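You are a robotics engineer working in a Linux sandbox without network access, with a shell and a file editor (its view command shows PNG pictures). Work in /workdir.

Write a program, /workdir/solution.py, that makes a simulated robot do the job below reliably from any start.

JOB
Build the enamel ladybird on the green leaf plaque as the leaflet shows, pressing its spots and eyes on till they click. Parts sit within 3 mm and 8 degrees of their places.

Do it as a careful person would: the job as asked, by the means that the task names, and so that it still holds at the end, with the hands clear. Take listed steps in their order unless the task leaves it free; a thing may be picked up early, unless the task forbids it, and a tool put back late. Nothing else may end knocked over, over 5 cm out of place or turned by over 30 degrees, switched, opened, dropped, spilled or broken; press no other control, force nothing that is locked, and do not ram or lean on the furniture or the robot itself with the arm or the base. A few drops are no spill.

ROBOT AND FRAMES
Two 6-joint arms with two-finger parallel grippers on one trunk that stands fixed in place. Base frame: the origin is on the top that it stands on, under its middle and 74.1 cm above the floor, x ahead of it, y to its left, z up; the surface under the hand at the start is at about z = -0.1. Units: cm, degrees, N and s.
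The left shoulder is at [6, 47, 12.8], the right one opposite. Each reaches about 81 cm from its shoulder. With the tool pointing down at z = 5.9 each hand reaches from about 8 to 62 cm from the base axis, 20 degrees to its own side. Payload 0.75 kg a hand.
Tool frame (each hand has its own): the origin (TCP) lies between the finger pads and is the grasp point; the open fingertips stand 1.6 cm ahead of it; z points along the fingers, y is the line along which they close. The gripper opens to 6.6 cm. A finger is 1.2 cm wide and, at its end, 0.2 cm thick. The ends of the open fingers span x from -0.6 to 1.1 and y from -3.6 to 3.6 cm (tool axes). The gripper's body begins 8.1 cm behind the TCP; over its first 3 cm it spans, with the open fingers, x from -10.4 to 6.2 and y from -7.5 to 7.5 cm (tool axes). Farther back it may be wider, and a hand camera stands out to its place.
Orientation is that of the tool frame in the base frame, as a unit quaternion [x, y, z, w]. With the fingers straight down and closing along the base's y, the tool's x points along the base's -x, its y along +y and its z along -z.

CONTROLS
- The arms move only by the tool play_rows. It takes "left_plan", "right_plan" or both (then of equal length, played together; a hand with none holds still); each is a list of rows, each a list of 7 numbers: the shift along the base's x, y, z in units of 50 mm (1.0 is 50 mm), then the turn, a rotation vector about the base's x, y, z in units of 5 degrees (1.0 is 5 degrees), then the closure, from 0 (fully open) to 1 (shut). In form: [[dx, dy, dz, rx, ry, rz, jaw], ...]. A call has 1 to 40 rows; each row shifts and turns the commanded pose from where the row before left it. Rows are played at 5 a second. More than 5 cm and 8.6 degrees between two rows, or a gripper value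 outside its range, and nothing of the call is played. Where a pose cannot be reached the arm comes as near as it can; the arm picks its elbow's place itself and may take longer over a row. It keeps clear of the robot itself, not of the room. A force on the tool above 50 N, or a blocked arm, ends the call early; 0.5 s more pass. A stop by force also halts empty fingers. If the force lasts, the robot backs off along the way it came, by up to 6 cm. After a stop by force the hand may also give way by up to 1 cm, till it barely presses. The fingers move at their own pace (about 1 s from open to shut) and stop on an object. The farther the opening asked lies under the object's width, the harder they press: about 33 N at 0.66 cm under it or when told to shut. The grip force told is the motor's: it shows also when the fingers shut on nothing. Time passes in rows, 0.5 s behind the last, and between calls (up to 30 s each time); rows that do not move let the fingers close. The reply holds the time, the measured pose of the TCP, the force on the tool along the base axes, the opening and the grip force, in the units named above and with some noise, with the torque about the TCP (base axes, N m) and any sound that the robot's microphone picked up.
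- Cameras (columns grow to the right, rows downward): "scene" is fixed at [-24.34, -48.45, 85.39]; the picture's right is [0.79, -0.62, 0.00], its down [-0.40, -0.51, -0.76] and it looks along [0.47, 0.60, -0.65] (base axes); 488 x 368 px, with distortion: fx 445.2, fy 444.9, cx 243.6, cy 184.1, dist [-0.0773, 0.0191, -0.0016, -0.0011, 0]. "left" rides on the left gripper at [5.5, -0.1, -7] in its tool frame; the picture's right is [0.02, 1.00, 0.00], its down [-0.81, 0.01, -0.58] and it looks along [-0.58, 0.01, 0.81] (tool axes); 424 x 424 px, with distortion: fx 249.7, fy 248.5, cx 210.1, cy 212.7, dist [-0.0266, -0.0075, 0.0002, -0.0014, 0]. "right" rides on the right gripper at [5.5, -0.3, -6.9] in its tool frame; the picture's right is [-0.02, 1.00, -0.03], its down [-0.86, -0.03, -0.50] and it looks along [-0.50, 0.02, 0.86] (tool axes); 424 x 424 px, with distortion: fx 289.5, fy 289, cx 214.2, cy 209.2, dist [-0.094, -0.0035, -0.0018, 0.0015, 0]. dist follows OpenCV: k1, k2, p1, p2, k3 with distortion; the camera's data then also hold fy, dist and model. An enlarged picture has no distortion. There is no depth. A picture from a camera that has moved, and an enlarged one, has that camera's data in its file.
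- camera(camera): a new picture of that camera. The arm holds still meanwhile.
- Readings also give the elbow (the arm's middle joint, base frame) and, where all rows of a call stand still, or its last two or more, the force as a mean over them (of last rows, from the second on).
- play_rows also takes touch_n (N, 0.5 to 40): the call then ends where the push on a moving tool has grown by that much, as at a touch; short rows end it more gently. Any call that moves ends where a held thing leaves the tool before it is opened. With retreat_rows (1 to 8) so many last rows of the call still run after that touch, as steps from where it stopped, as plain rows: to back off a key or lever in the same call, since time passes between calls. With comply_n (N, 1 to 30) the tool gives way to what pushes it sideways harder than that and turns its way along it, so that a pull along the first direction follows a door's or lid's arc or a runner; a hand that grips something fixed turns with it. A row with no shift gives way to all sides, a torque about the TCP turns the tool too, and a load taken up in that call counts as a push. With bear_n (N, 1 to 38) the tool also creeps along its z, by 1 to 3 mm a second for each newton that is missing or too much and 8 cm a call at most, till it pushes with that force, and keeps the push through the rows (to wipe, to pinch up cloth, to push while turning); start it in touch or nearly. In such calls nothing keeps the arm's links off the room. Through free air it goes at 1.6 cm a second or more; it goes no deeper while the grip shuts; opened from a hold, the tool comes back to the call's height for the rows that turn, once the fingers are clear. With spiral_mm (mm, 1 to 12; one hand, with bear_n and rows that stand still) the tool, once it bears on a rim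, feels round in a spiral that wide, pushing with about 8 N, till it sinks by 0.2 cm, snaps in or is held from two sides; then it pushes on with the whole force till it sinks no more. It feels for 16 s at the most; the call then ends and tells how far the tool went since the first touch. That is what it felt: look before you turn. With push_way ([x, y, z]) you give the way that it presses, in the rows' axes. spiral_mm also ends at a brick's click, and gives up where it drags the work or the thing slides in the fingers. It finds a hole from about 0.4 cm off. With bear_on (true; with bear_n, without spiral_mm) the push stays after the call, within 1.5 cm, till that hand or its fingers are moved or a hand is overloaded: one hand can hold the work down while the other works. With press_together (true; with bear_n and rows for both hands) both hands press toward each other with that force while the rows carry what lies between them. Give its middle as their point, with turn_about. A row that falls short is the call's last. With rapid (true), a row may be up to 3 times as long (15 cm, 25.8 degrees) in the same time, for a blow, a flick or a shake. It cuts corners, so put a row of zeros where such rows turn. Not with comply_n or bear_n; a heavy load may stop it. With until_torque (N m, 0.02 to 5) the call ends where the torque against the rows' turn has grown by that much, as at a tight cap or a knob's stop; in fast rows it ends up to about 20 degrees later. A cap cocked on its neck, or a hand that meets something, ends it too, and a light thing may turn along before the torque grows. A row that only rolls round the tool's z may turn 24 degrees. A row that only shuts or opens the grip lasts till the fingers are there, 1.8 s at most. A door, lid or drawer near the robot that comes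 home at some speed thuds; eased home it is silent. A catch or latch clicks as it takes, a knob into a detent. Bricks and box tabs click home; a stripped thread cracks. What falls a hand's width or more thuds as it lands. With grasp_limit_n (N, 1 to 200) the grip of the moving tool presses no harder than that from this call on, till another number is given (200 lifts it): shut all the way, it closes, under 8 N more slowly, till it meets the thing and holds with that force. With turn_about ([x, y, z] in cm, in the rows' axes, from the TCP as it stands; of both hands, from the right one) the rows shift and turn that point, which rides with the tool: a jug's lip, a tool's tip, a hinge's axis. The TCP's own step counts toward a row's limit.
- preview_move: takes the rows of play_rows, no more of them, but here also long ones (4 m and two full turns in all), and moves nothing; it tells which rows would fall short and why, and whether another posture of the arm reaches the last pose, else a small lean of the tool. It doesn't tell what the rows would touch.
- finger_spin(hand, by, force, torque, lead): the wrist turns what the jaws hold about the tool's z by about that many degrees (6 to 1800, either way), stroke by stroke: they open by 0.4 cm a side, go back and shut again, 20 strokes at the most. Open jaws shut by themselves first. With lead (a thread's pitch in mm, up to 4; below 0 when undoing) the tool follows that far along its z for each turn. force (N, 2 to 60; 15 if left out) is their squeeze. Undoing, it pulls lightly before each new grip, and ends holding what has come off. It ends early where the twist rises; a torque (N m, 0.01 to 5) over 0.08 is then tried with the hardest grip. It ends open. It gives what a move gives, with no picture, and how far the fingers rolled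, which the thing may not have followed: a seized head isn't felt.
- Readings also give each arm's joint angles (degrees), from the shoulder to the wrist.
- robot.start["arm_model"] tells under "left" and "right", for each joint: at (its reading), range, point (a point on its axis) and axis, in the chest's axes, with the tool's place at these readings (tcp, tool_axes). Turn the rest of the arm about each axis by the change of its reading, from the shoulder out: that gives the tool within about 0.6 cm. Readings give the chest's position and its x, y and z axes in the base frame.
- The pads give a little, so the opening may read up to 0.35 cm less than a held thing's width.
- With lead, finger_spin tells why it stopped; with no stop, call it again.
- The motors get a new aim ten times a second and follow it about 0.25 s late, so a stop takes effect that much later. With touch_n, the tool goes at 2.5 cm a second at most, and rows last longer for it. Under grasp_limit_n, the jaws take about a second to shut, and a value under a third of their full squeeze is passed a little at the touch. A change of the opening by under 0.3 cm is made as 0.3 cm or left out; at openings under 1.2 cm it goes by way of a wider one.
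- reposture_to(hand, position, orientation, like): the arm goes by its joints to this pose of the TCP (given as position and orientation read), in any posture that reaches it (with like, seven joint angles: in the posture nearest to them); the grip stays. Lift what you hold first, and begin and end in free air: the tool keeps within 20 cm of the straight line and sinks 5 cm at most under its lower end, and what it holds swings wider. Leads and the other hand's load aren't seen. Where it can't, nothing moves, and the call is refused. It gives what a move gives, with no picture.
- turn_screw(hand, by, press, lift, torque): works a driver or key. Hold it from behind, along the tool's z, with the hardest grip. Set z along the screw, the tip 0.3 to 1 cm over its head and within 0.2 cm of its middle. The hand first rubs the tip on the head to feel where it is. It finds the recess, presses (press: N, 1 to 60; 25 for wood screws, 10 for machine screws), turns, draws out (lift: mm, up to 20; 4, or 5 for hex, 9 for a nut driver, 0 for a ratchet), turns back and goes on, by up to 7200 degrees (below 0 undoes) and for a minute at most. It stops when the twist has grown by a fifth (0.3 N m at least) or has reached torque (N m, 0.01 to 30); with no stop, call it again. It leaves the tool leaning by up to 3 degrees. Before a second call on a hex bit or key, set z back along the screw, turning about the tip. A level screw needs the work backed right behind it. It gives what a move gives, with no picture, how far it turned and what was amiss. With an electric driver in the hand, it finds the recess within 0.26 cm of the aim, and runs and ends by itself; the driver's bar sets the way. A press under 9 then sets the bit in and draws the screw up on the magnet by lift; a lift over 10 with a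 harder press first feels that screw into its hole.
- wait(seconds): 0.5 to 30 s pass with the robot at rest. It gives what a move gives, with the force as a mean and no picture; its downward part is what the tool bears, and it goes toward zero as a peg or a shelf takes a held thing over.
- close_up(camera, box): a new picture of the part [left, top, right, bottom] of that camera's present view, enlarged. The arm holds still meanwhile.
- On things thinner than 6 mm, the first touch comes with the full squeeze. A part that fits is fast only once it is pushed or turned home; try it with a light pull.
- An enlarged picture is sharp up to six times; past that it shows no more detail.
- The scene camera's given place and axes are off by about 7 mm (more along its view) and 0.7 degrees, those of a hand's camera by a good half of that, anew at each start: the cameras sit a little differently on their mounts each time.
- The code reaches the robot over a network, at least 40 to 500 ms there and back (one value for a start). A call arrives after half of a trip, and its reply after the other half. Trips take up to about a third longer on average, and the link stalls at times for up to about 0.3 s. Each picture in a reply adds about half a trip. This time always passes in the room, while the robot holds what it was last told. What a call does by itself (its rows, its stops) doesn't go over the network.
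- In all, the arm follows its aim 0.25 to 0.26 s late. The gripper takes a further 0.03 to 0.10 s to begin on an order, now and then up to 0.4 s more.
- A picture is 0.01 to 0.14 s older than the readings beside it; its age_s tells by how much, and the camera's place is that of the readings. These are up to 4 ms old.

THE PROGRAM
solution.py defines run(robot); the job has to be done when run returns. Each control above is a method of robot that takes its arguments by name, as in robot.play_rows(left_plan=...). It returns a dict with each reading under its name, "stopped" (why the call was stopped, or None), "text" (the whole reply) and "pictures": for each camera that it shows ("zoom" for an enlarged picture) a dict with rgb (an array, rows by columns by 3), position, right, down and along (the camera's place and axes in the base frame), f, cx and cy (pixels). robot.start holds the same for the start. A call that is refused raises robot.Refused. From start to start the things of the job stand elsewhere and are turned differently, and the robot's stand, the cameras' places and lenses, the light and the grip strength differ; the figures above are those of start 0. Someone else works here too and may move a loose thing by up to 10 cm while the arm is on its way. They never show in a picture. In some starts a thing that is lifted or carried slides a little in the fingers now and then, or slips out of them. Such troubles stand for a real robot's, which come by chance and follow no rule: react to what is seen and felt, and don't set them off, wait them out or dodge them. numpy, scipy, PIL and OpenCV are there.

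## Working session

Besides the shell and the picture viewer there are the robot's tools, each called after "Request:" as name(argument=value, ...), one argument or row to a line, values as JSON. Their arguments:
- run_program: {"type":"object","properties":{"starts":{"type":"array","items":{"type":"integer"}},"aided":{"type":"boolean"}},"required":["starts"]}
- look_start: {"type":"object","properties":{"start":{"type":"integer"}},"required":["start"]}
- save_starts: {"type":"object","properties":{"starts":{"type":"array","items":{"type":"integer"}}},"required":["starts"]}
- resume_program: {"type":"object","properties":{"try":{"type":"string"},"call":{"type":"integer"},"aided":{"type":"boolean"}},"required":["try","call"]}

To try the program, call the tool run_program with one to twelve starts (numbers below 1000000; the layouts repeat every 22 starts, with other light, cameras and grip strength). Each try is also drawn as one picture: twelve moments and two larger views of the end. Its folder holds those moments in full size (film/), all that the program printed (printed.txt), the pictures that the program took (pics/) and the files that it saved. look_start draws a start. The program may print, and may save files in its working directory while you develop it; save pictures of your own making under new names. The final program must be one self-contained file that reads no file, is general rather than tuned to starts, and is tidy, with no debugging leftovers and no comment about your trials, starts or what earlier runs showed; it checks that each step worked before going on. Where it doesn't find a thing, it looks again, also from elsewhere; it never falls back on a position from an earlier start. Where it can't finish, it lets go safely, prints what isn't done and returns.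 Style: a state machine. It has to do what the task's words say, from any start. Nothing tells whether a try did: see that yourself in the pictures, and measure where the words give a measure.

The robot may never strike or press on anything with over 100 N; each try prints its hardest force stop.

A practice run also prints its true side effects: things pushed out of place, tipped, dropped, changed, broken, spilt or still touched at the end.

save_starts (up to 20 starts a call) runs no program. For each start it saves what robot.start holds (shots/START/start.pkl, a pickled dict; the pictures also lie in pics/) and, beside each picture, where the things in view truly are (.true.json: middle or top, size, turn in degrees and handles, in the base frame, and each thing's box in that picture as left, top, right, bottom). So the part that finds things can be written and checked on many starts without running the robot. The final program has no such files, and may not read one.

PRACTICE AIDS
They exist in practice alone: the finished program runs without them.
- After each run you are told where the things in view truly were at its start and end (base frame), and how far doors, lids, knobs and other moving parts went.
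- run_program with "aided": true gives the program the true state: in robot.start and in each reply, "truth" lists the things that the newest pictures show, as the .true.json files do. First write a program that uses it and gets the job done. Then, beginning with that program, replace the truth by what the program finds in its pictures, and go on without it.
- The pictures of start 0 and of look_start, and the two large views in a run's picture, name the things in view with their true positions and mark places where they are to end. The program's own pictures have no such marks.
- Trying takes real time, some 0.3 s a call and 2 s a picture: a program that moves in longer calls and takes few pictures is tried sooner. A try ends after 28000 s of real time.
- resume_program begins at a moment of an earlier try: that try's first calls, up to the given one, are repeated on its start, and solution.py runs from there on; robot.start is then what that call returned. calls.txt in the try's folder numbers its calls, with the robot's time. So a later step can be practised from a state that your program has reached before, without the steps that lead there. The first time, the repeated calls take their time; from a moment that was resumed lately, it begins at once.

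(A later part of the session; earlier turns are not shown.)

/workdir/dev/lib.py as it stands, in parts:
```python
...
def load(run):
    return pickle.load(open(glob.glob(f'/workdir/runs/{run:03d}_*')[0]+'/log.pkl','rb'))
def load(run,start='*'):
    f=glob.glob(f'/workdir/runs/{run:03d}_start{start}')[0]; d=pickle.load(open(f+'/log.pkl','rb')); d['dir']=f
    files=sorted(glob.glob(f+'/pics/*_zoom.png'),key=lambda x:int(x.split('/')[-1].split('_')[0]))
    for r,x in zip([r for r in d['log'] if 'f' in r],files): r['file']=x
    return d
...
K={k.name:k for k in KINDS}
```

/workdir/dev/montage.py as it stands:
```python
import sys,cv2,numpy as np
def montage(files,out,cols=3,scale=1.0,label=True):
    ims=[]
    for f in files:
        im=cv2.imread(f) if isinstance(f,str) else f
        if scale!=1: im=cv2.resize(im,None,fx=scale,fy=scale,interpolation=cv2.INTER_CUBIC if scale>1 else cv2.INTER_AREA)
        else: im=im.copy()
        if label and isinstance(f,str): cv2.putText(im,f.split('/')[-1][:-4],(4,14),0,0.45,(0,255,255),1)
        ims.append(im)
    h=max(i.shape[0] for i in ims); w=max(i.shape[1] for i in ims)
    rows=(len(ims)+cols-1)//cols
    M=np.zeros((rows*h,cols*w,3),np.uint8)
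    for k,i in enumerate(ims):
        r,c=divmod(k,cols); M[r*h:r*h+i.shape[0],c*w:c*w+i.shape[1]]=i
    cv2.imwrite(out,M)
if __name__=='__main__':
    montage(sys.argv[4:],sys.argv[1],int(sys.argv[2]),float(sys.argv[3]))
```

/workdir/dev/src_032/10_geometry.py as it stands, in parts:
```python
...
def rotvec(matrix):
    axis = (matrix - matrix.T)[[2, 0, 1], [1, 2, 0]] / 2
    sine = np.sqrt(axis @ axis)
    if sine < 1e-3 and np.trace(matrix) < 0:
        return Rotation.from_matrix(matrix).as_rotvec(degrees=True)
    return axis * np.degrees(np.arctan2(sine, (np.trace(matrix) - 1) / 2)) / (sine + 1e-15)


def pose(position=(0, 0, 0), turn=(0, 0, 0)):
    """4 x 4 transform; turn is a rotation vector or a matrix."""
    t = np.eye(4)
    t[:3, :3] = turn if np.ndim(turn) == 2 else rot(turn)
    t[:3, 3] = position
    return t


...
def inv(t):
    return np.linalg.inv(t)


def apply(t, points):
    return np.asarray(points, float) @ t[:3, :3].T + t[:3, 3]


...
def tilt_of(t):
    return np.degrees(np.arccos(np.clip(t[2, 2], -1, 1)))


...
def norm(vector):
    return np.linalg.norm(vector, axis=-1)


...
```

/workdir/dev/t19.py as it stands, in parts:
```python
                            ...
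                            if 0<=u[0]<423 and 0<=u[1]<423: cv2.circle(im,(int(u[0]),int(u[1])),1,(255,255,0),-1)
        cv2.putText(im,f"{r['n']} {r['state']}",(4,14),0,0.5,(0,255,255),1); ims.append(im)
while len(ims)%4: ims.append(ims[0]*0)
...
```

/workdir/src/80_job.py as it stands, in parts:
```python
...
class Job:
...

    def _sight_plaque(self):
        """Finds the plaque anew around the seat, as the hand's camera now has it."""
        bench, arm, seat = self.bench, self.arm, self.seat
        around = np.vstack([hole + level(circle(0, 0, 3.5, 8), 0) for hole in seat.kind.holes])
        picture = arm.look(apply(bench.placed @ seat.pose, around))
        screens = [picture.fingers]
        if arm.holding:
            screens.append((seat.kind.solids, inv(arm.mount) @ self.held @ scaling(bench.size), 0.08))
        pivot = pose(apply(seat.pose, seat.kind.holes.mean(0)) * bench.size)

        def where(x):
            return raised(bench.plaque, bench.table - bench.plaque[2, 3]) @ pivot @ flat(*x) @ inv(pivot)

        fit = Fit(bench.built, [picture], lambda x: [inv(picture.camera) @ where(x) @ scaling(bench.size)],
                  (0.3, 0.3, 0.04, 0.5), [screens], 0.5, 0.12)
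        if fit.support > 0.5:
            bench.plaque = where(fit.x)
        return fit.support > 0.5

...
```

View /workdir/view/n.png

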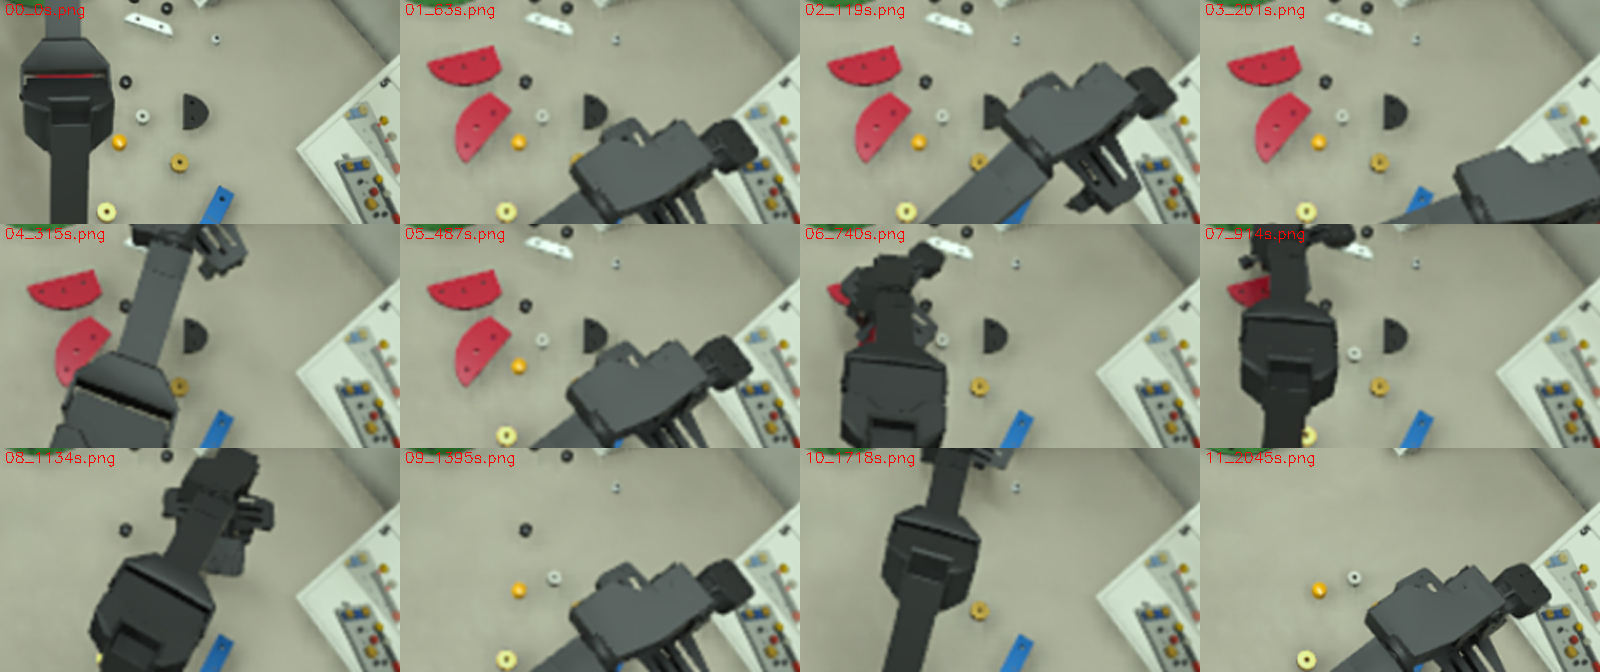

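```bash
cd /workdir/dev; grep -n "STOP 885" -B8 -A30 ../runs/032_start175/trace.txt | grep -v "lower\|jaws" | cut -c1-150; python - <<'E'
from lib import *
d=load(32,175); ims=[]
for r in d['log']:
    if r['seat']==10 and r['tag']!='_sight_plaque':
        im=cv2.imread(r['file']); cv2.putText(im,f"{r['n']} {r['state']}",(4,14),0,0.5,(0,0,255),1); ims.append(im)
print(len(ims)); ims=[ims[i] for i in (0,1,4,11,12,14,15,-1)]
cv2.imwrite('../view/n.png',np.vstack([np.hstack(ims[i:i+4]) for i in range(0,len(ims),4)]))
E
```

```text
332-   right [ 33.81 -10.73  -0.15] yaw -83 grip 90 tilt 0 at [2.97 0.   0.53] skew 0 open 3.2 [15.97  0.  ]
333-[857] 846s pick (10, 'collar')
334-  #862 _sight_loose sup 0.95/160 x [-0.03  0.01  0.01  0.36]
335-  #865 _sight_loose sup 0.96/178 x [0.   0.01 0.04 0.02]
337-  #881 _sight_loose sup 0.84/183 x [ 0.01 -0.    0.02 -0.02]
339-[884] 867s lay_aside (10, 'collar')
340:  STOP 885 stopped in row 9 (right hand): the held thing left the tool; the commanded pose is now the measured one
342-[886] 870s lost (10, 'collar')
343-[886] 870s find_fallen (10, 'collar')
344-  #892 fallen 0.75 0.90 [27.08 -5.66  0.1 ] tilt 90 truth [] 3s
345-[897] 890s choose (10, 'collar')
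346-   right [27.08 -5.66  0.1 ] yaw -32 grip -90 tilt 90 at [3.17 0.   0.48] skew 0 open 2.4 [17.96  0.12]
347-[897] 894s pick (10, 'collar')
348-  #901 _sight_loose sup 0.85/195 x [0.01 0.01 0.02 0.23]
349-  #904 _sight_loose sup 0.82/217 x [-0.    0.01  0.03  0.37]
351-  #917 _sight_loose sup 0.91/220 x [-0.02  0.    0.04 -0.29]
353-[920] 915s lay_aside (10, 'collar')
354-[932] 932s find_fallen (10, 'collar')
355-  #940 fallen 0.91 0.93 [18.09 -0.86 -0.47] tilt 1 truth [] 2s
356-[945] 965s choose (10, 'collar')
357-   left [18.09 -0.86 -0.47] yaw -149 grip 90 tilt 0 at [2.97 0.   0.53] skew 0 open 3.2 None
358-[945] 965s pick (10, 'collar')
359-  #950 _sight_loose sup 0.86/168 x [-0.18 -0.09 -0.01  0.06]
360-  #953 _sight_loose sup 0.84/190 x [-0.01  0.02  0.05 -0.07]
362-  #964 _sight_loose sup 0.81/197 x [0.13 0.08 0.04 0.16]
364-[967] 988s fit (10, 'collar')
365-  #971 fitted sup 0.83/169 x [ 0.01  0.01  0.05 -0.03  0.53 -0.51]
366-  #971 fitted sup 0.86/171 x [-0.02  0.01  0.26 -0.12  0.2  -0.37]
367-  #972 _sight_plaque sup 0.84/664 x [-0.01 -0.02 -0.03  0.54]
368-  #975 fitted sup 0.76/169 x [ 0.01  0.02  0.06  0.01  0.38 -0.21]
369-  #975 fitted sup 0.95/173 x [-0.02  0.01  0.26 -0.05 -0.17 -0.35]
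370-  #976 _sight_plaque sup 0.83/581 x [ 0.   -0.02 -0.01  0.08]
21
```

View /workdir/view/n.png

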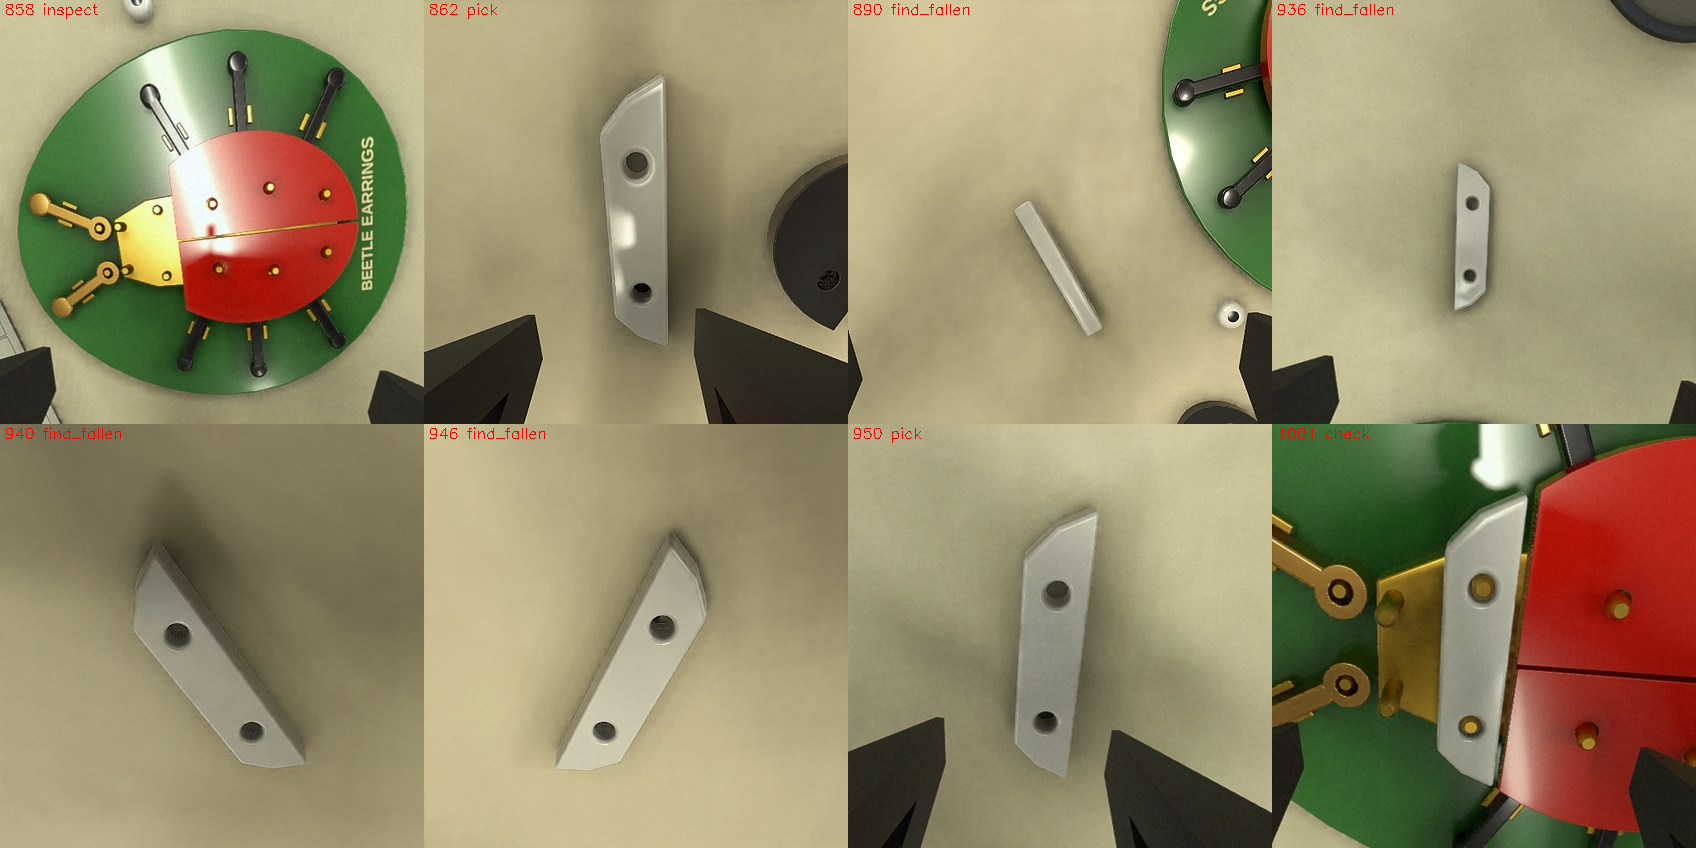

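```bash
cd /workdir/dev; grep -n "^def fit_fallen" -A42 ../src/60_finding.py; grep -n "^class Part" -A38 ../src/60_finding.py; python - <<'E'
from lib import *
for f in sorted(glob.glob('/workdir/runs/0[23][0-9]_*/log.pkl')):
    L=pickle.load(open(f,'rb'))['log']
    for r in L:
        F=r.get('fallen')
        if F and F['score']>.72 and 'pose' in r and r['pose'] is not None and int(f[14:17]) in (27,30,32,22):
            P=F['result']; T=P@pose(turn=(180,0,0)); a=[norm(rotvec((inv(r['pose'])@x)[:3,:3])) for x in (P,T)]
            print(f[14:26],r['n'],F['kind'],f"{F['score']:.2f} tilt {tilt_of(P):.0f} turn {a[0]:.0f} twin {a[1]:.0f} moved",(apply(P,K[F['kind']].middle)-apply(r['pose'],K[F['kind']].middle)).round(1))
E
```

```text
176:def fit_fallen(suspect, eye, pictures, table, things):
177-    """Fits a part that may lie anyhow, somewhere on the line from the eye through the suspect."""
178-    kind, size, ray = suspect.kind, suspect.size, suspect.middle - eye
179-
180-    def fitted(guess, **options):
181-        fit = fit_part(kind, size, pictures, guess, things, True, **options)
182-        part = Part(kind, fit.pose, size, fit.support * min(fit.count / 100, 1))
183-        part.score -= part.buried(table, things)
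184-        return part
185-
186-    def best(parts, count=1):
187-        return sorted(parts, key=lambda part: -part.score)[:count]
188-
189-    if kind.round:
190-        turns = [np.eye(3), rot((0, 180, 0))] + [rot((0, 0, yaw)) @ rot((0, 90, 0)) for yaw in range(0, 360, 45)]
191-    else:
192-        length = rot((0, 0, kind.pinches[0][2]))[:, 0]
193-        turns = [rot((0, 0, yaw)) @ rot(roll * length) for yaw in (0, 180) for roll in (0, 25, -25, 80, -80)]
194-    guesses = [pose(ray / ray[2] * (table + height - suspect.pose[2, 3])) @ suspect.pose
195-               for height in (0, 0.9, 1.7, 2.5, 3.3, 4.2)]
196-    guesses += [part.pose for part in best(fitted(guess, blur=0.5) for guess in guesses)]
197-    parts = best((fitted(turned(kind, size, guess, turn), blur=0.35) for guess in guesses for turn in turns), 5)
198-    parts += best((fitted(part.pose, blur=0.35, slack=1.8) for part in parts), 3)
199-    return best(fitted(part.pose, blur=0.15, play=0.08) for part in parts)[0]
117:class Part:
118-    """A loose part, and how well it matched."""
119-
120-    def __init__(self, kind, where, size, score):
121-        self.kind, self.pose, self.size, self.score = kind, where, size, score
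122-
123-    @property
124-    def placed(self):
125-        return self.pose @ scaling(self.size)
126-
127-    @property
128-    def middle(self):
129-        return apply(self.placed, self.kind.middle)
130-
131-    @property
132-    def solids(self):
133-        return [solid.at(self.placed) for solid in self.kind.solids]
134-
135-    @property
136-    def core(self):
137-        """Points a little inside the part."""
138-        return apply(self.placed, np.vstack([level(self.kind.rim - 0.25 * self.kind.normals, 0.5), self.kind.middle]))
139-
140-    def clashes(self, other):
141-        return (norm(other.middle - self.middle) < other.kind.radius + self.kind.radius
142-                and min(clearance(other.solids, self.core), clearance(self.solids, other.core)) < 0)
143-
144-    def buried(self, table, things):
145-        """The share of the part that would lie inside the table or the things."""
146-        core = self.core
147-        return np.any([core[:, 2] < table] + [solid.distance(core) < 0 for solid in things], 0).mean()
148-
149-
150-def find_parts(picture, kinds, size, z, middle, cast):
151-    """What looks like parts of these kinds, lying flat on the level z around a point; the best first."""
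152-    view, parts = PlanView(picture, z, middle, 18), []
153-    for kind in kinds:
154-        for score, guess in view.matches(kind, size)[:24]:
155-            if has_colour(kind, picture, inv(picture.camera) @ guess @ scaling(size), cast):
022_start127 721 right wing case 0.72 tilt 0 turn 15 twin 178 moved [ 1.1  1.1 -6.7]
022_start127 1315 spot 0.92 tilt 1 turn 11 twin 180 moved [-2.5  2.3 -6.8]
022_start134 275 leg 0.77 tilt 0 turn 1 twin 180 moved [9.1 0.6 0.3]
027_start157 627 left wing case 0.98 tilt 1 turn 1 twin 179 moved [ 0.1 -0.  -0.9]
027_start157 664 left wing case 0.99 tilt 0 turn 29 twin 178 moved [ 5.2 -3.  -7.2]
027_start158 923 spot 0.73 tilt 176 turn 179 twin 178 moved [-6.8 -8.  -6.3]
027_start158 1254 spot 0.94 tilt 133 turn 172 twin 9 moved [-0.1 -0.3  0.1]
027_start158 1308 spot 0.97 tilt 180 turn 176 twin 64 moved [-2.2  1.1 -0.5]
027_start158 1364 spot 0.89 tilt 90 turn 10 twin 180 moved [-0.1  0.  -0.2]
027_start159 572 left wing case 0.92 tilt 0 turn 2 twin 179 moved [-0.1 -0.1 -1.2]
027_start159 870 head 0.92 tilt 0 turn 19 twin 180 moved [ 1.7 -1.9 -7.6]
030_start163 271 leg 0.88 tilt 0 turn 35 twin 179 moved [ 1.7 -0.9 -7.5]
030_start163 573 feeler 0.92 tilt 0 turn 14 twin 179 moved [-1.1  0.3 -7.4]
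030_start163 797 right wing case 0.96 tilt 0 turn 1 twin 179 moved [ 1.1  0.9 -6.9]
030_start164 943 spot 0.94 tilt 0 turn 23 twin 180 moved [0.  0.1 0.2]
030_start167 939 head 0.97 tilt 0 turn 8 twin 178 moved [ 2.5 -1.5 -8.1]
030_start170 1305 spot 0.91 tilt 0 turn 14 twin 180 moved [-0.   0.   0.2]
030_start171 836 head 0.97 tilt 0 turn 1 twin 180 moved [ 0.1  1.4 -3.4]
032_start173 555 left wing case 0.97 tilt 0 turn 21 twin 178 moved [-0.9 -3.3 -6.5]
032_start175 898 collar 0.90 tilt 90 turn 173 twin 91 moved [ 1.2 -1.3 -7.3]
032_start175 946 collar 0.93 tilt 1 turn 44 twin 180 moved [ 0.3 -0.6 -0.8]
032_start176 450 leg 0.84 tilt 91 turn 91 twin 90 moved [-0.3 -1.  -2.8]
032_start176 493 leg 0.89 tilt 2 turn 45 twin 135 moved [ 0.  -0.4 -0.4]
032_start176 850 collar 0.95 tilt 1 turn 5 twin 179 moved [-2.5 -1.3 -8. ]
032_start178 717 right wing case 0.97 tilt 0 turn 18 twin 179 moved [ 6.   1.4 -7.7]
032_start178 1209 spot 0.96 tilt 1 turn 4 twin 179 moved [ 0.1  0.1 -6.4]
032_start181 574 left wing case 0.97 tilt 0 turn 20 twin 179 moved [ 4.7 -1.5 -7.5]
```

```bash
cd /workdir && wc -l src/*.py && cat src/80_job.py
```

```text
   195 src/10_geometry.py
   124 src/20_kit.py
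   179 src/30_vision.py
   384 src/40_arm.py
   157 src/50_calibration.py
   199 src/60_finding.py
    65 src/65_boards.py
   285 src/70_bench.py
   493 src/80_job.py
  2081 total


# ---------------------------------------------------------------- the job

SNAP_TRAVEL = 0.13      # how far a spot or an eye sinks as it clicks
HARDEST_PRESS = 44


class Job:
    """The state machine: each state is a method that returns the next one."""

    def __init__(self, robot):
        self.robot, self.bench = robot, Bench(robot)
        self.calibration = Calibration(self.bench.arms)
        self.todo = [seat for step in STEPS for seat in step]
        self.tries, self.doubts = collections.Counter(), set()
        self.clicks = 0                     # heard before the present seat
        self.arm = self.bench.left          # the arm at work, with its part and its grip on that
        self.part = self.grip = None
        self.gripped = self.held = None     # the part's pose in the hand: as it was gripped, and as last seen
        self.taken = self.aside = None      # the hand's poses where it took the part, and where it is to lay it

    def run(self):
        state = self.prepare
        while state:
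            try:
                state = state()
            except (Hindered, self.robot.Refused) as trouble:
                print("Trouble:", trouble)
                state = self.after_trouble(state)

    def after_trouble(self, state):
        if state in (self.give_up, self.finish):
            return self.finish if state == self.give_up else self.report
        if self.tried("trouble", 3):
            return self.give_up
        if self.part is None:
            return state
        return self.slipped if self.arm.holding else self.choose

    @property
    def seat(self):
        return self.todo[0] if self.todo else None

    @property
    def missing(self):
        return [kind for kind in KINDS if self.bench.count(kind) < sum(seat.kind is kind for seat in self.todo)]

    @property
    def clicked(self):
        return self.bench.clicks > self.clicks

    def tried(self, what, most):
        """Counts a try at the present seat, and tells whether there have been too many."""
        self.tries[what, self.seat] += 1
        return self.tries[what, self.seat] > most

    # ---- getting ready

    def prepare(self):
        """Clears the view, and finds each hand's fingers in its own camera."""
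        for arm in self.bench.arms:
            self.bench.park(arm)
            pictures = []
            for opening in (3.5, 1.5, FULL_OPENING):
                arm.open_to(opening)
                reach = opening / 2 + 1.3
                pictures.append(arm.look(apply(arm.hand, level(box(-1.5, 1.5, -reach, reach), 1))))
            fit = sight_fingers(pictures, arm.mount)
            if fit.support > 0.45:
                self.calibration.add_fingers(arm, fit)
        return self.find_plaque

    def find_plaque(self):
        bench, arm = self.bench, self.bench.left
        for x, y, yaw in ((28, 17, 0), (24, 30, -30), (30, 45, 0), (18, 8, -30), (34, 22, -60)):
            bench.travel(arm, flat(x, y, 28, yaw))
            picture = arm.look()
            fit = search_plaque(picture, PLAQUE, bench.table, bench.size)
            if fit:
                self.calibration.begin(picture.camera @ fit.placed)
                self.calibration.add_plaque(arm, picture, fit)
                return self.calibrate
        return self.give_up

    def calibrate(self):
        """Looks at the plaque from many postures, to learn where the hands truly are."""
        bench, calibration, views = self.bench, self.calibration, 0
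        for arm, count in ((bench.left, 10), (bench.right, 7)):
            for k, joints in enumerate(varied_postures(arm, calibration.plaque[:3, 3], count)):
                bench.travel(arm, arm.chain.forward(joints))
                placed = calibration.plaque @ scaling(calibration.size)
                picture = arm.look(apply(placed, PLAQUE[0].points), 1.3 if k < 2 else 1.0)
                fit = sight(PLAQUE, picture, inv(picture.camera) @ placed, (3, 3, 3, 4, 4, 4), [picture.fingers],
                            5 if k < 3 else 2, 0.6)
                fit = sight(PLAQUE, picture, fit.placed, (3, 3, 3, 6, 6, 6), [picture.fingers], 0, 0.2)
                views += 1
                if fit.support > 0.6:
                    calibration.add_plaque(arm, picture, fit)
        if calibration.agreeing < views - 1 and not self.tried("calibrate", 2):
            return self.find_plaque
        bench.table, bench.size, bench.plaque = calibration.table, calibration.size, calibration.plaque
        return self.survey

    def survey(self):
        """Finds the leaflets, to keep clear of them, and then the parts."""
        bench, pictures = self.bench, []
        for arm, ys in ((bench.right, (-8, -18, -30, -42, -52)), (bench.left, (42, 30, 20, 10))):
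            for y in ys:
                bench.travel(arm, flat(34 - abs(y - arm.chain.shoulder[1]) / 4, y, 25, 0))
                pictures.append(arm.look())
            bench.casts[arm.side] = np.median([p.rgb[:160:4, ::4] + 10.0 for p in pictures[-4:]], (0, 1, 2))
        bench.fixed += boards(pictures, bench.table)
        for y, x in itertools.product((52, 34, 16, -2, -20), (16, 35, 54)):
            bench.scan(np.array([x, y]), KINDS)
        return self.search if self.missing else self.choose

    # ---- fetching a part

    def choose(self):
        """Settles which part goes on next, and whether it has to be laid somewhere easier first."""
        if not self.todo:
            return self.finish
        if self.tried("choose", 20) or self.tries["fit", self.seat] > 6:
            return self.give_up
        bench, seat = self.bench, self.seat
        wanted = sum(other.kind is seat.kind for other in self.todo)
        parts = sorted((part for part in bench.loose if part.kind is seat.kind), key=lambda part: -part.score)
        parts = [part for part in parts if bench.on_plaque(part)] or parts[:wanted]
        grips = bench.grips(seat) or bench.grips(seat, (34, -34))
        if not grips:
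            return self.follow_plaque
        way, self.aside = next(bench.takings([bench.left], parts, lambda part: grips), None), None
        if way is None or way[0] > 1.5 * grips[0].dislike + (9 if self.tries["relay", seat] else 1.2):
            level_grips = [Grip(grip.pose, grip.width, 0) for grip in grips]
            neat = bench.takings(bench.arms, parts, lambda part: level_grips)
            rough = bench.takings(bench.arms, parts, bench.rough_grips)
            for relay in itertools.chain(itertools.islice(neat, 4), itertools.islice(rough, 12)):
                self.aside = bench.free_place(*relay[1:], grips)
                if self.aside is not None:
                    way = relay
                    break
        if way is None:
            return self.search
        _, self.arm, self.part, self.grip = way
        return self.pick

    def search(self):
        """Looks the table over again, from other places, for the parts that are missing."""
        if self.tried("search", 3):
            return self.give_up
        bench, kinds = self.bench, self.missing or [self.seat.kind]
        shift = (-9, 0, 6)[self.tries["search", self.seat] - 1]
        bench.loose = [part for part in bench.loose if self.missing or part.kind not in kinds]
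        for y, x in itertools.product((-2, 16, 34, 52, -20), (35, 16, 54)):
            if self.missing:
                bench.scan(np.array([x, y]) + shift, kinds, (-8, shift))
        return self.choose

    def _sight_loose(self, slack):
        """Looks at the part from where the hand is; tells how far off it lay, infinite if it is gone."""
        part, arm = self.part, self.arm
        picture = arm.look(apply(part.placed, part.kind.points), 1.2 + (0.8 + 2 * slack) / np.ptp(part.kind.rim))
        fit = fit_part(part.kind, part.size, [picture], part.pose, self.bench.things(part), slack=slack, blur=0.15)
        if fit.support < 0.5:
            return np.inf
        before, part.pose = part.middle, fit.pose
        return norm(part.middle - before)

    def _spans(self):
        """Whether the fingers stand as far apart as the part is wide."""
        return self.arm.holding and -0.5 < self.arm.opening - self.grip.width < 0.2

    def pick(self):
        bench, arm, part, grip = self.bench, self.arm, self.part, self.grip
        arm.open_to(grip.opening)
        bench.travel(arm, bench.hover(grip.on(part.pose)))
        off = self._sight_loose(1.0)
        if off > 0.6:
            return self.relocate if off == np.inf else self.choose
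        for height in (2.8, 2.0):
            arm.slide(raised(grip.on(part.pose), height), 0.7 if height > 2 else 0.2)
        if self._sight_loose(0.4) > 0.6:
            return self.relocate
        for _ in range(2):
            if arm.hand[2, 3] > grip.on(part.pose)[2, 3] + 0.15:
                arm.lower(np.zeros(3), grip.on(part.pose)[:3, 3], 1.0, 0.12)
                arm.ease()
        if self._sight_loose(0.3) > 0.4:
            return self.relocate
        self.taken = grip.on(part.pose)
        miss = gap(self.taken, arm.hand)[:3]
        if miss[2] < 0.2:
            arm.open_to(0)
        if not self._spans():
            bench.barred.append(self.taken)
            arm.open_to(grip.opening)
            return self.relocate
        miss[2] = gap(self.taken, arm.hand)[2]
        self.held = self.gripped = pose(-arm.hand[:3, :3].T @ miss * [1, 0, 1]) @ inv(grip.pose)
        arm.carried = apply(self.held, part.size * level(part.kind.rim, 0))
        bench.loose.remove(part)
        bench.rise(arm)
        if not arm.holding:
            return self.lost
        return self.fit if self.aside is None else self.lay_aside

    def _sight_held(self):
        """Finds how the part sits in the fingers; tells whether it still sits well."""
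        arm, part = self.arm, self.part
        if not self._spans():
            return False
        part.pose = arm.hand @ self.held
        picture = arm.look(apply(part.placed, part.kind.points), 1.15 + 1.2 / np.ptp(part.kind.rim))
        pads = self.grip.pose @ pose((0, 0, 0.3))

        def fitted(spread, slack):
            fit = Fit(part.kind.solids, [picture], lambda x: [inv(arm.mount) @ held(x) @ scaling(part.size)],
                      (*spread, 0.01 if part.kind.round else 0.3), [[picture.fingers]], slack, 0.06 + slack / 5)
            return fit.support, held(fit.x)

        def held(x):
            return self.gripped @ pads @ pose(x[:3], x[3:]) @ inv(pads)

        support, self.held = fitted((0.3, 0.03, 0.03, 0.3, 0.5), 0.3)
        slid_support, slid = fitted((0.6, 0.05, 0.6, 1, 10), 1.2)
        if slid_support > support + 0.1:
            support, self.held, self.gripped = slid_support, slid, slid
        return support > 0.5 and tilt_of(self.grip.pose @ self.held) < 10

    def relocate(self):
        """The part is not as it was thought to lie: looks round that place."""
        bench, part = self.bench, self.part
        known = bench.count(part.kind)
        bench.loose = [other for other in bench.loose if norm(other.middle - part.middle) > 6]
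        bench.rise(self.arm)
        bench.scan(part.middle, KINDS)
        return self.choose if bench.count(part.kind) >= known else self.find_fallen

    def slipped(self):
        """The part has left the fingers, or sits so badly in them that it has to be taken anew."""
        if self.arm.has_lost():
            return self.lost
        self._find_room()
        return self.lay_aside

    def _find_room(self):
        place = self.bench.free_place(self.arm, self.part, self.grip, self.bench.grips(self.seat))
        self.aside = self.taken if place is None else place

    def lost(self):
        """The part has left the fingers about here."""
        self.part.pose = self.arm.hand @ self.held
        self.bench.rise(self.arm)
        return self.find_fallen

    def find_fallen(self):
        """Looks for the part, lying anyhow, in widening rings round where it was last."""
        bench, kind, middle = self.bench, self.part.kind, self.part.middle[:2]
        for shift, aside in [((0, 0), (0, 0)), ((0, 0), (-9, 9)), *((shift, (0, 0)) for shift in circle(0, 0, 13, 6))]:
            part = bench.find_fallen(middle + shift, kind, aside)
            if part:
                self.part = part
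                if bench.misfit(self.seat, part.pose) < 0.3:
                    return self.press_top if kind.round and not self.clicked else self.tick_off
                bench.loose.append(part)
                break
        return self.choose

    def _set_aside(self):
        """Lowers the part at the place aside; tells how far above the table something bore it."""
        bench, arm = self.bench, self.arm
        bench.travel(arm, bench.hover(self.aside))
        for height in (2.5, 1.5):
            if arm.holding:
                arm.slide(raised(self.aside, height), 0.7 if height > 2 else 0.2)
        points = np.vstack([apply(self.held, bench.size * self.part.kind.points), finger_points(self.grip.parting)])
        return arm.set_down(apply(arm.hand, points)[:, 2].min() - bench.table) if arm.holding else 0

    def lay_aside(self):
        bench, arm, part = self.bench, self.arm, self.part
        height = self._set_aside()
        if not arm.holding:
            return self.lost
        part.pose = arm.hand @ self.held
        if height > 0.6 and not self.tried("clutter", 2):
            bench.clutter = np.vstack([bench.clutter, part.middle[:2]])
            bench.rise(arm)
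            return self.slipped
        arm.open_to(self.grip.parting)
        self.tries["relay", self.seat] += 1
        if tilt_of(part.pose) > 12:
            arm.draw_back()
            bench.rise(arm)
            return self.find_fallen
        bench.rise(arm)
        part.pose, part.score = flat(*part.pose[:2, 3], bench.table, yaw_of(part.pose)), 1.0
        bench.loose.append(part)
        return self.choose

    # ---- building

    def _sight_plaque(self):
        """Finds the plaque anew around the seat, as the hand's camera now has it."""
        bench, arm, seat = self.bench, self.arm, self.seat
        around = np.vstack([hole + level(circle(0, 0, 3.5, 8), 0) for hole in seat.kind.holes])
        picture = arm.look(apply(bench.placed @ seat.pose, around))
        screens = [picture.fingers]
        if arm.holding:
            screens.append((seat.kind.solids, inv(arm.mount) @ self.held @ scaling(bench.size), 0.08))
        pivot = pose(apply(seat.pose, seat.kind.holes.mean(0)) * bench.size)

        def where(x):
            return raised(bench.plaque, bench.table - bench.plaque[2, 3]) @ pivot @ flat(*x) @ inv(pivot)

        fit = Fit(bench.built, [picture], lambda x: [inv(picture.camera) @ where(x) @ scaling(bench.size)],
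                  (0.3, 0.3, 0.04, 0.5), [screens], 0.5, 0.12)
        if fit.support > 0.5:
            bench.plaque = where(fit.x)
        return fit.support > 0.5

    def follow_plaque(self):
        """The plaque is not where it was: looks for it with a free hand's camera."""
        bench = self.bench
        if self.tried("plaque", 4):
            return self.give_up
        for shift in ((0, 0, 0), (0, 8, 0), (0, -8, 0), (-8, 0, 0), (8, 0, 0)):
            picture = bench.view(bench.plaque[:3, 3] + shift, 42, 24)
            fit = picture and search_plaque(picture, bench.built, bench.table, bench.size)
            if fit:
                found = picture.camera @ fit.placed
                bench.plaque = flat(*found[:2, 3], bench.table, yaw_of(found))
                break
        return self.fit if self.arm.holding else self.choose

    def fit(self):
        """Brings the part's holes over their pins and lowers it on them."""
        bench, arm, seat, kind = self.bench, self.arm, self.seat, self.seat.kind
        strain, where = bench.fitting(seat, self.grip)
        if strain == np.inf:
            return self.slipped
        pin, holes = seat.pin * bench.size, kind.holes.mean(0) * bench.size
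        bench.travel(arm, bench.hover(bench.plaque @ where @ self.grip.pose))
        for heights in ((1.6, 0.9, 0.75, 0.6), ()):
            if not self._sight_held():
                return self.slipped
            if not self._sight_plaque():
                return self.follow_plaque
            for height in heights:
                target = raised(bench.plaque @ where @ inv(self.held), pin + height)
                if height > 0.8 or abs(gap(arm.hand, target)[3:]).max() > 0.6:
                    arm.slide(target, 0.5 if height > 1 else 0.15)
        things = [solid.at(bench.placed) for solid in bench.built]
        tips = apply(bench.plaque @ where @ inv(self.held), finger_points(self.grip.width))
        short = SNAP_TRAVEL * kind.round
        while clearance(things, tips + [0, 0, short]) < 0.03 and short < pin / 2:
            short += 0.03
        point, goal = apply(self.held, holes), apply(bench.plaque @ where, holes) + [0, 0, short]
        for angle in (2, 3.5, 0):
            height = short + arm.lower(point, goal, pin - short)
            binds = angle and not kind.round and short + 0.18 < height < pin - 0.25
            if binds:
                arm.wiggle(point, angle if len(kind.holes) == 1 else angle / 2)
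            arm.ease()
            if not binds:
                break
        if height > pin - 0.25 or not arm.holding:
            bench.rise(arm)
            return self.fit if arm.holding and not self.tried("fit", 1) else self.slipped
        return self.press if kind.round else self.release

    def _press_on(self, travel):
        """Bears down harder and harder till there is a click, or the hand has sunk that far."""
        arm, z = self.arm, self.arm.hand[2, 3]
        for force in range(8, HARDEST_PRESS + 1, 4):
            if self.clicked or z - arm.hand[2, 3] > travel or norm(arm.force) > HARDEST_PRESS or not arm.push(force):
                break
        arm.unload(z - arm.hand[2, 3])

    def press(self):
        """Presses a spot or an eye on with the fingers that hold it."""
        self._press_on(0.4)
        return self.release

    def _press_with_tips(self, seat):
        bench, arm = self.bench, self.arm
        hand = bench.plaque @ bench.fitting(seat, self.grip)[1] @ self.grip.pose
        edge = np.array([-0.4 * np.clip(6 * hand[2, 0], -1, 1), 0, 0])
        top = apply(bench.placed @ seat.pose, (0, 0, seat.kind.height))
        hand = pose(top, hand[:3, :3]) @ pose(-edge)
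        bench.travel(arm, bench.hover(hand))
        arm.open_to(0)
        arm.slide(raised(hand, 1.5), 0.3)
        arm.lower(edge, top, 0.6, 0.1)
        arm.ease()
        self._press_on(0.5)
        bench.rise(arm)

    def press_top(self):
        """Presses it again with the tips of the shut fingers, which cannot slide past it."""
        if self.tried("press", 3):
            return self.tick_off
        self._press_with_tips(self.seat)
        return self.check

    def press_all(self):
        """A spot or an eye is not fast: presses them in turn, till as many have clicked as are on."""
        for seat in reversed(self.bench.seated):
            if seat.kind.round and self.bench.unclicked > 0:
                self._press_with_tips(seat)
                self.clicks = self.bench.clicks
        return self.choose

    def release(self):
        self.arm.open_to(self.grip.parting)
        self.bench.rise(self.arm)
        return self.check

    def check(self):
        """Looks whether the part sits in its place."""
        bench, arm, seat = self.bench, self.arm, self.seat
        arm.open_to(FULL_OPENING)
        bench.seated.append(seat)
        self._sight_plaque()
        bench.seated.remove(seat)
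        picture = arm.look(apply(bench.placed @ seat.pose, seat.kind.points), 1.4)
        placed = inv(picture.camera) @ bench.placed
        fit = sight(seat.kind.solids, picture, placed @ seat.pose, (0.05, 0.05, 0.5, 3, 3, 3),
                    [picture.fingers, (bench.built, placed, -0.02)], 0.5, 0.2)
        self.part = bench.part_in(seat)
        seen = picture.camera @ fit.placed @ scaling(1 / bench.size)
        proud = apply(inv(self.part.pose) @ seen, seat.kind.middle)[2] - seat.kind.middle[2]
        seen = raised(seen, -min(proud, SNAP_TRAVEL * seat.kind.round))
        if self.clicked:
            return self.tick_off
        if fit.support < 0.55 or bench.misfit(seat, seen) > 0.27:
            return self.find_fallen
        return self.press_top if seat.kind.round else self.tick_off

    def tick_off(self):
        seat = self.todo.pop(0)
        self.bench.seated.append(seat)
        self.clicks = self.bench.clicks
        return self.choose if in_one_step(seat, self.seat) else self.inspect

    def inspect(self):
        """After each of the leaflet's steps, looks whether the parts that only rest on their pins are still there.

        One of an earlier step is not fitted anew, since others lie over its seat by now.
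        """
        bench = self.bench
        picture = bench.view(apply(bench.placed, (0, 0, BODY_TOP)), 32, 12.5)
        whole = picture and sight(bench.built, picture, inv(picture.camera) @ bench.placed,
                                  (1, 1, 1, 1, 1, 2), [picture.fingers], 1.0, 0.3)
        for seat in bench.seated if whole and whole.support > 0.5 else ():
            others = ([solid for solid in bench.built if solid not in seat.solids], whole.placed, -0.02)
            fit = sight(seat.solids, picture, whole.placed, [0.03] * 6, [picture.fingers, others])
            if fit.count < 30 or fit.support > 0.45 or seat.kind.round:
                continue
            if in_one_step(seat, bench.seated[-1]) and not self.tried("inspect", 2):
                bench.seated.remove(seat)
                self.todo.insert(0, seat)
                self.part = bench.part_in(seat)
                return self.find_fallen
            self.doubts.add(seat)
        return self.press_all if bench.unclicked > 0 else self.choose

    # ---- ending

    def give_up(self):
        """Lays down what is still in the fingers."""
        if self.arm.holding:
            self._find_room()
            self._set_aside()
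            self.arm.open_to(self.grip.parting)
        return self.finish

    def finish(self):
        for arm in self.bench.arms:
            self.bench.park(arm)
        return self.report

    def report(self):
        for name, count in collections.Counter(seat.kind.name for seat in self.todo).items():
            print(f"Not done: {count} x {name} still to be fitted.")
        for seat in self.doubts:
            print(f"Not sure: a {seat.kind.name} does not seem to be in its place.")
        if self.bench.unclicked > 0:
            print(f"Not done: {self.bench.unclicked} of the spots and eyes did not click home.")


def run(robot):
    Job(robot).run()
```

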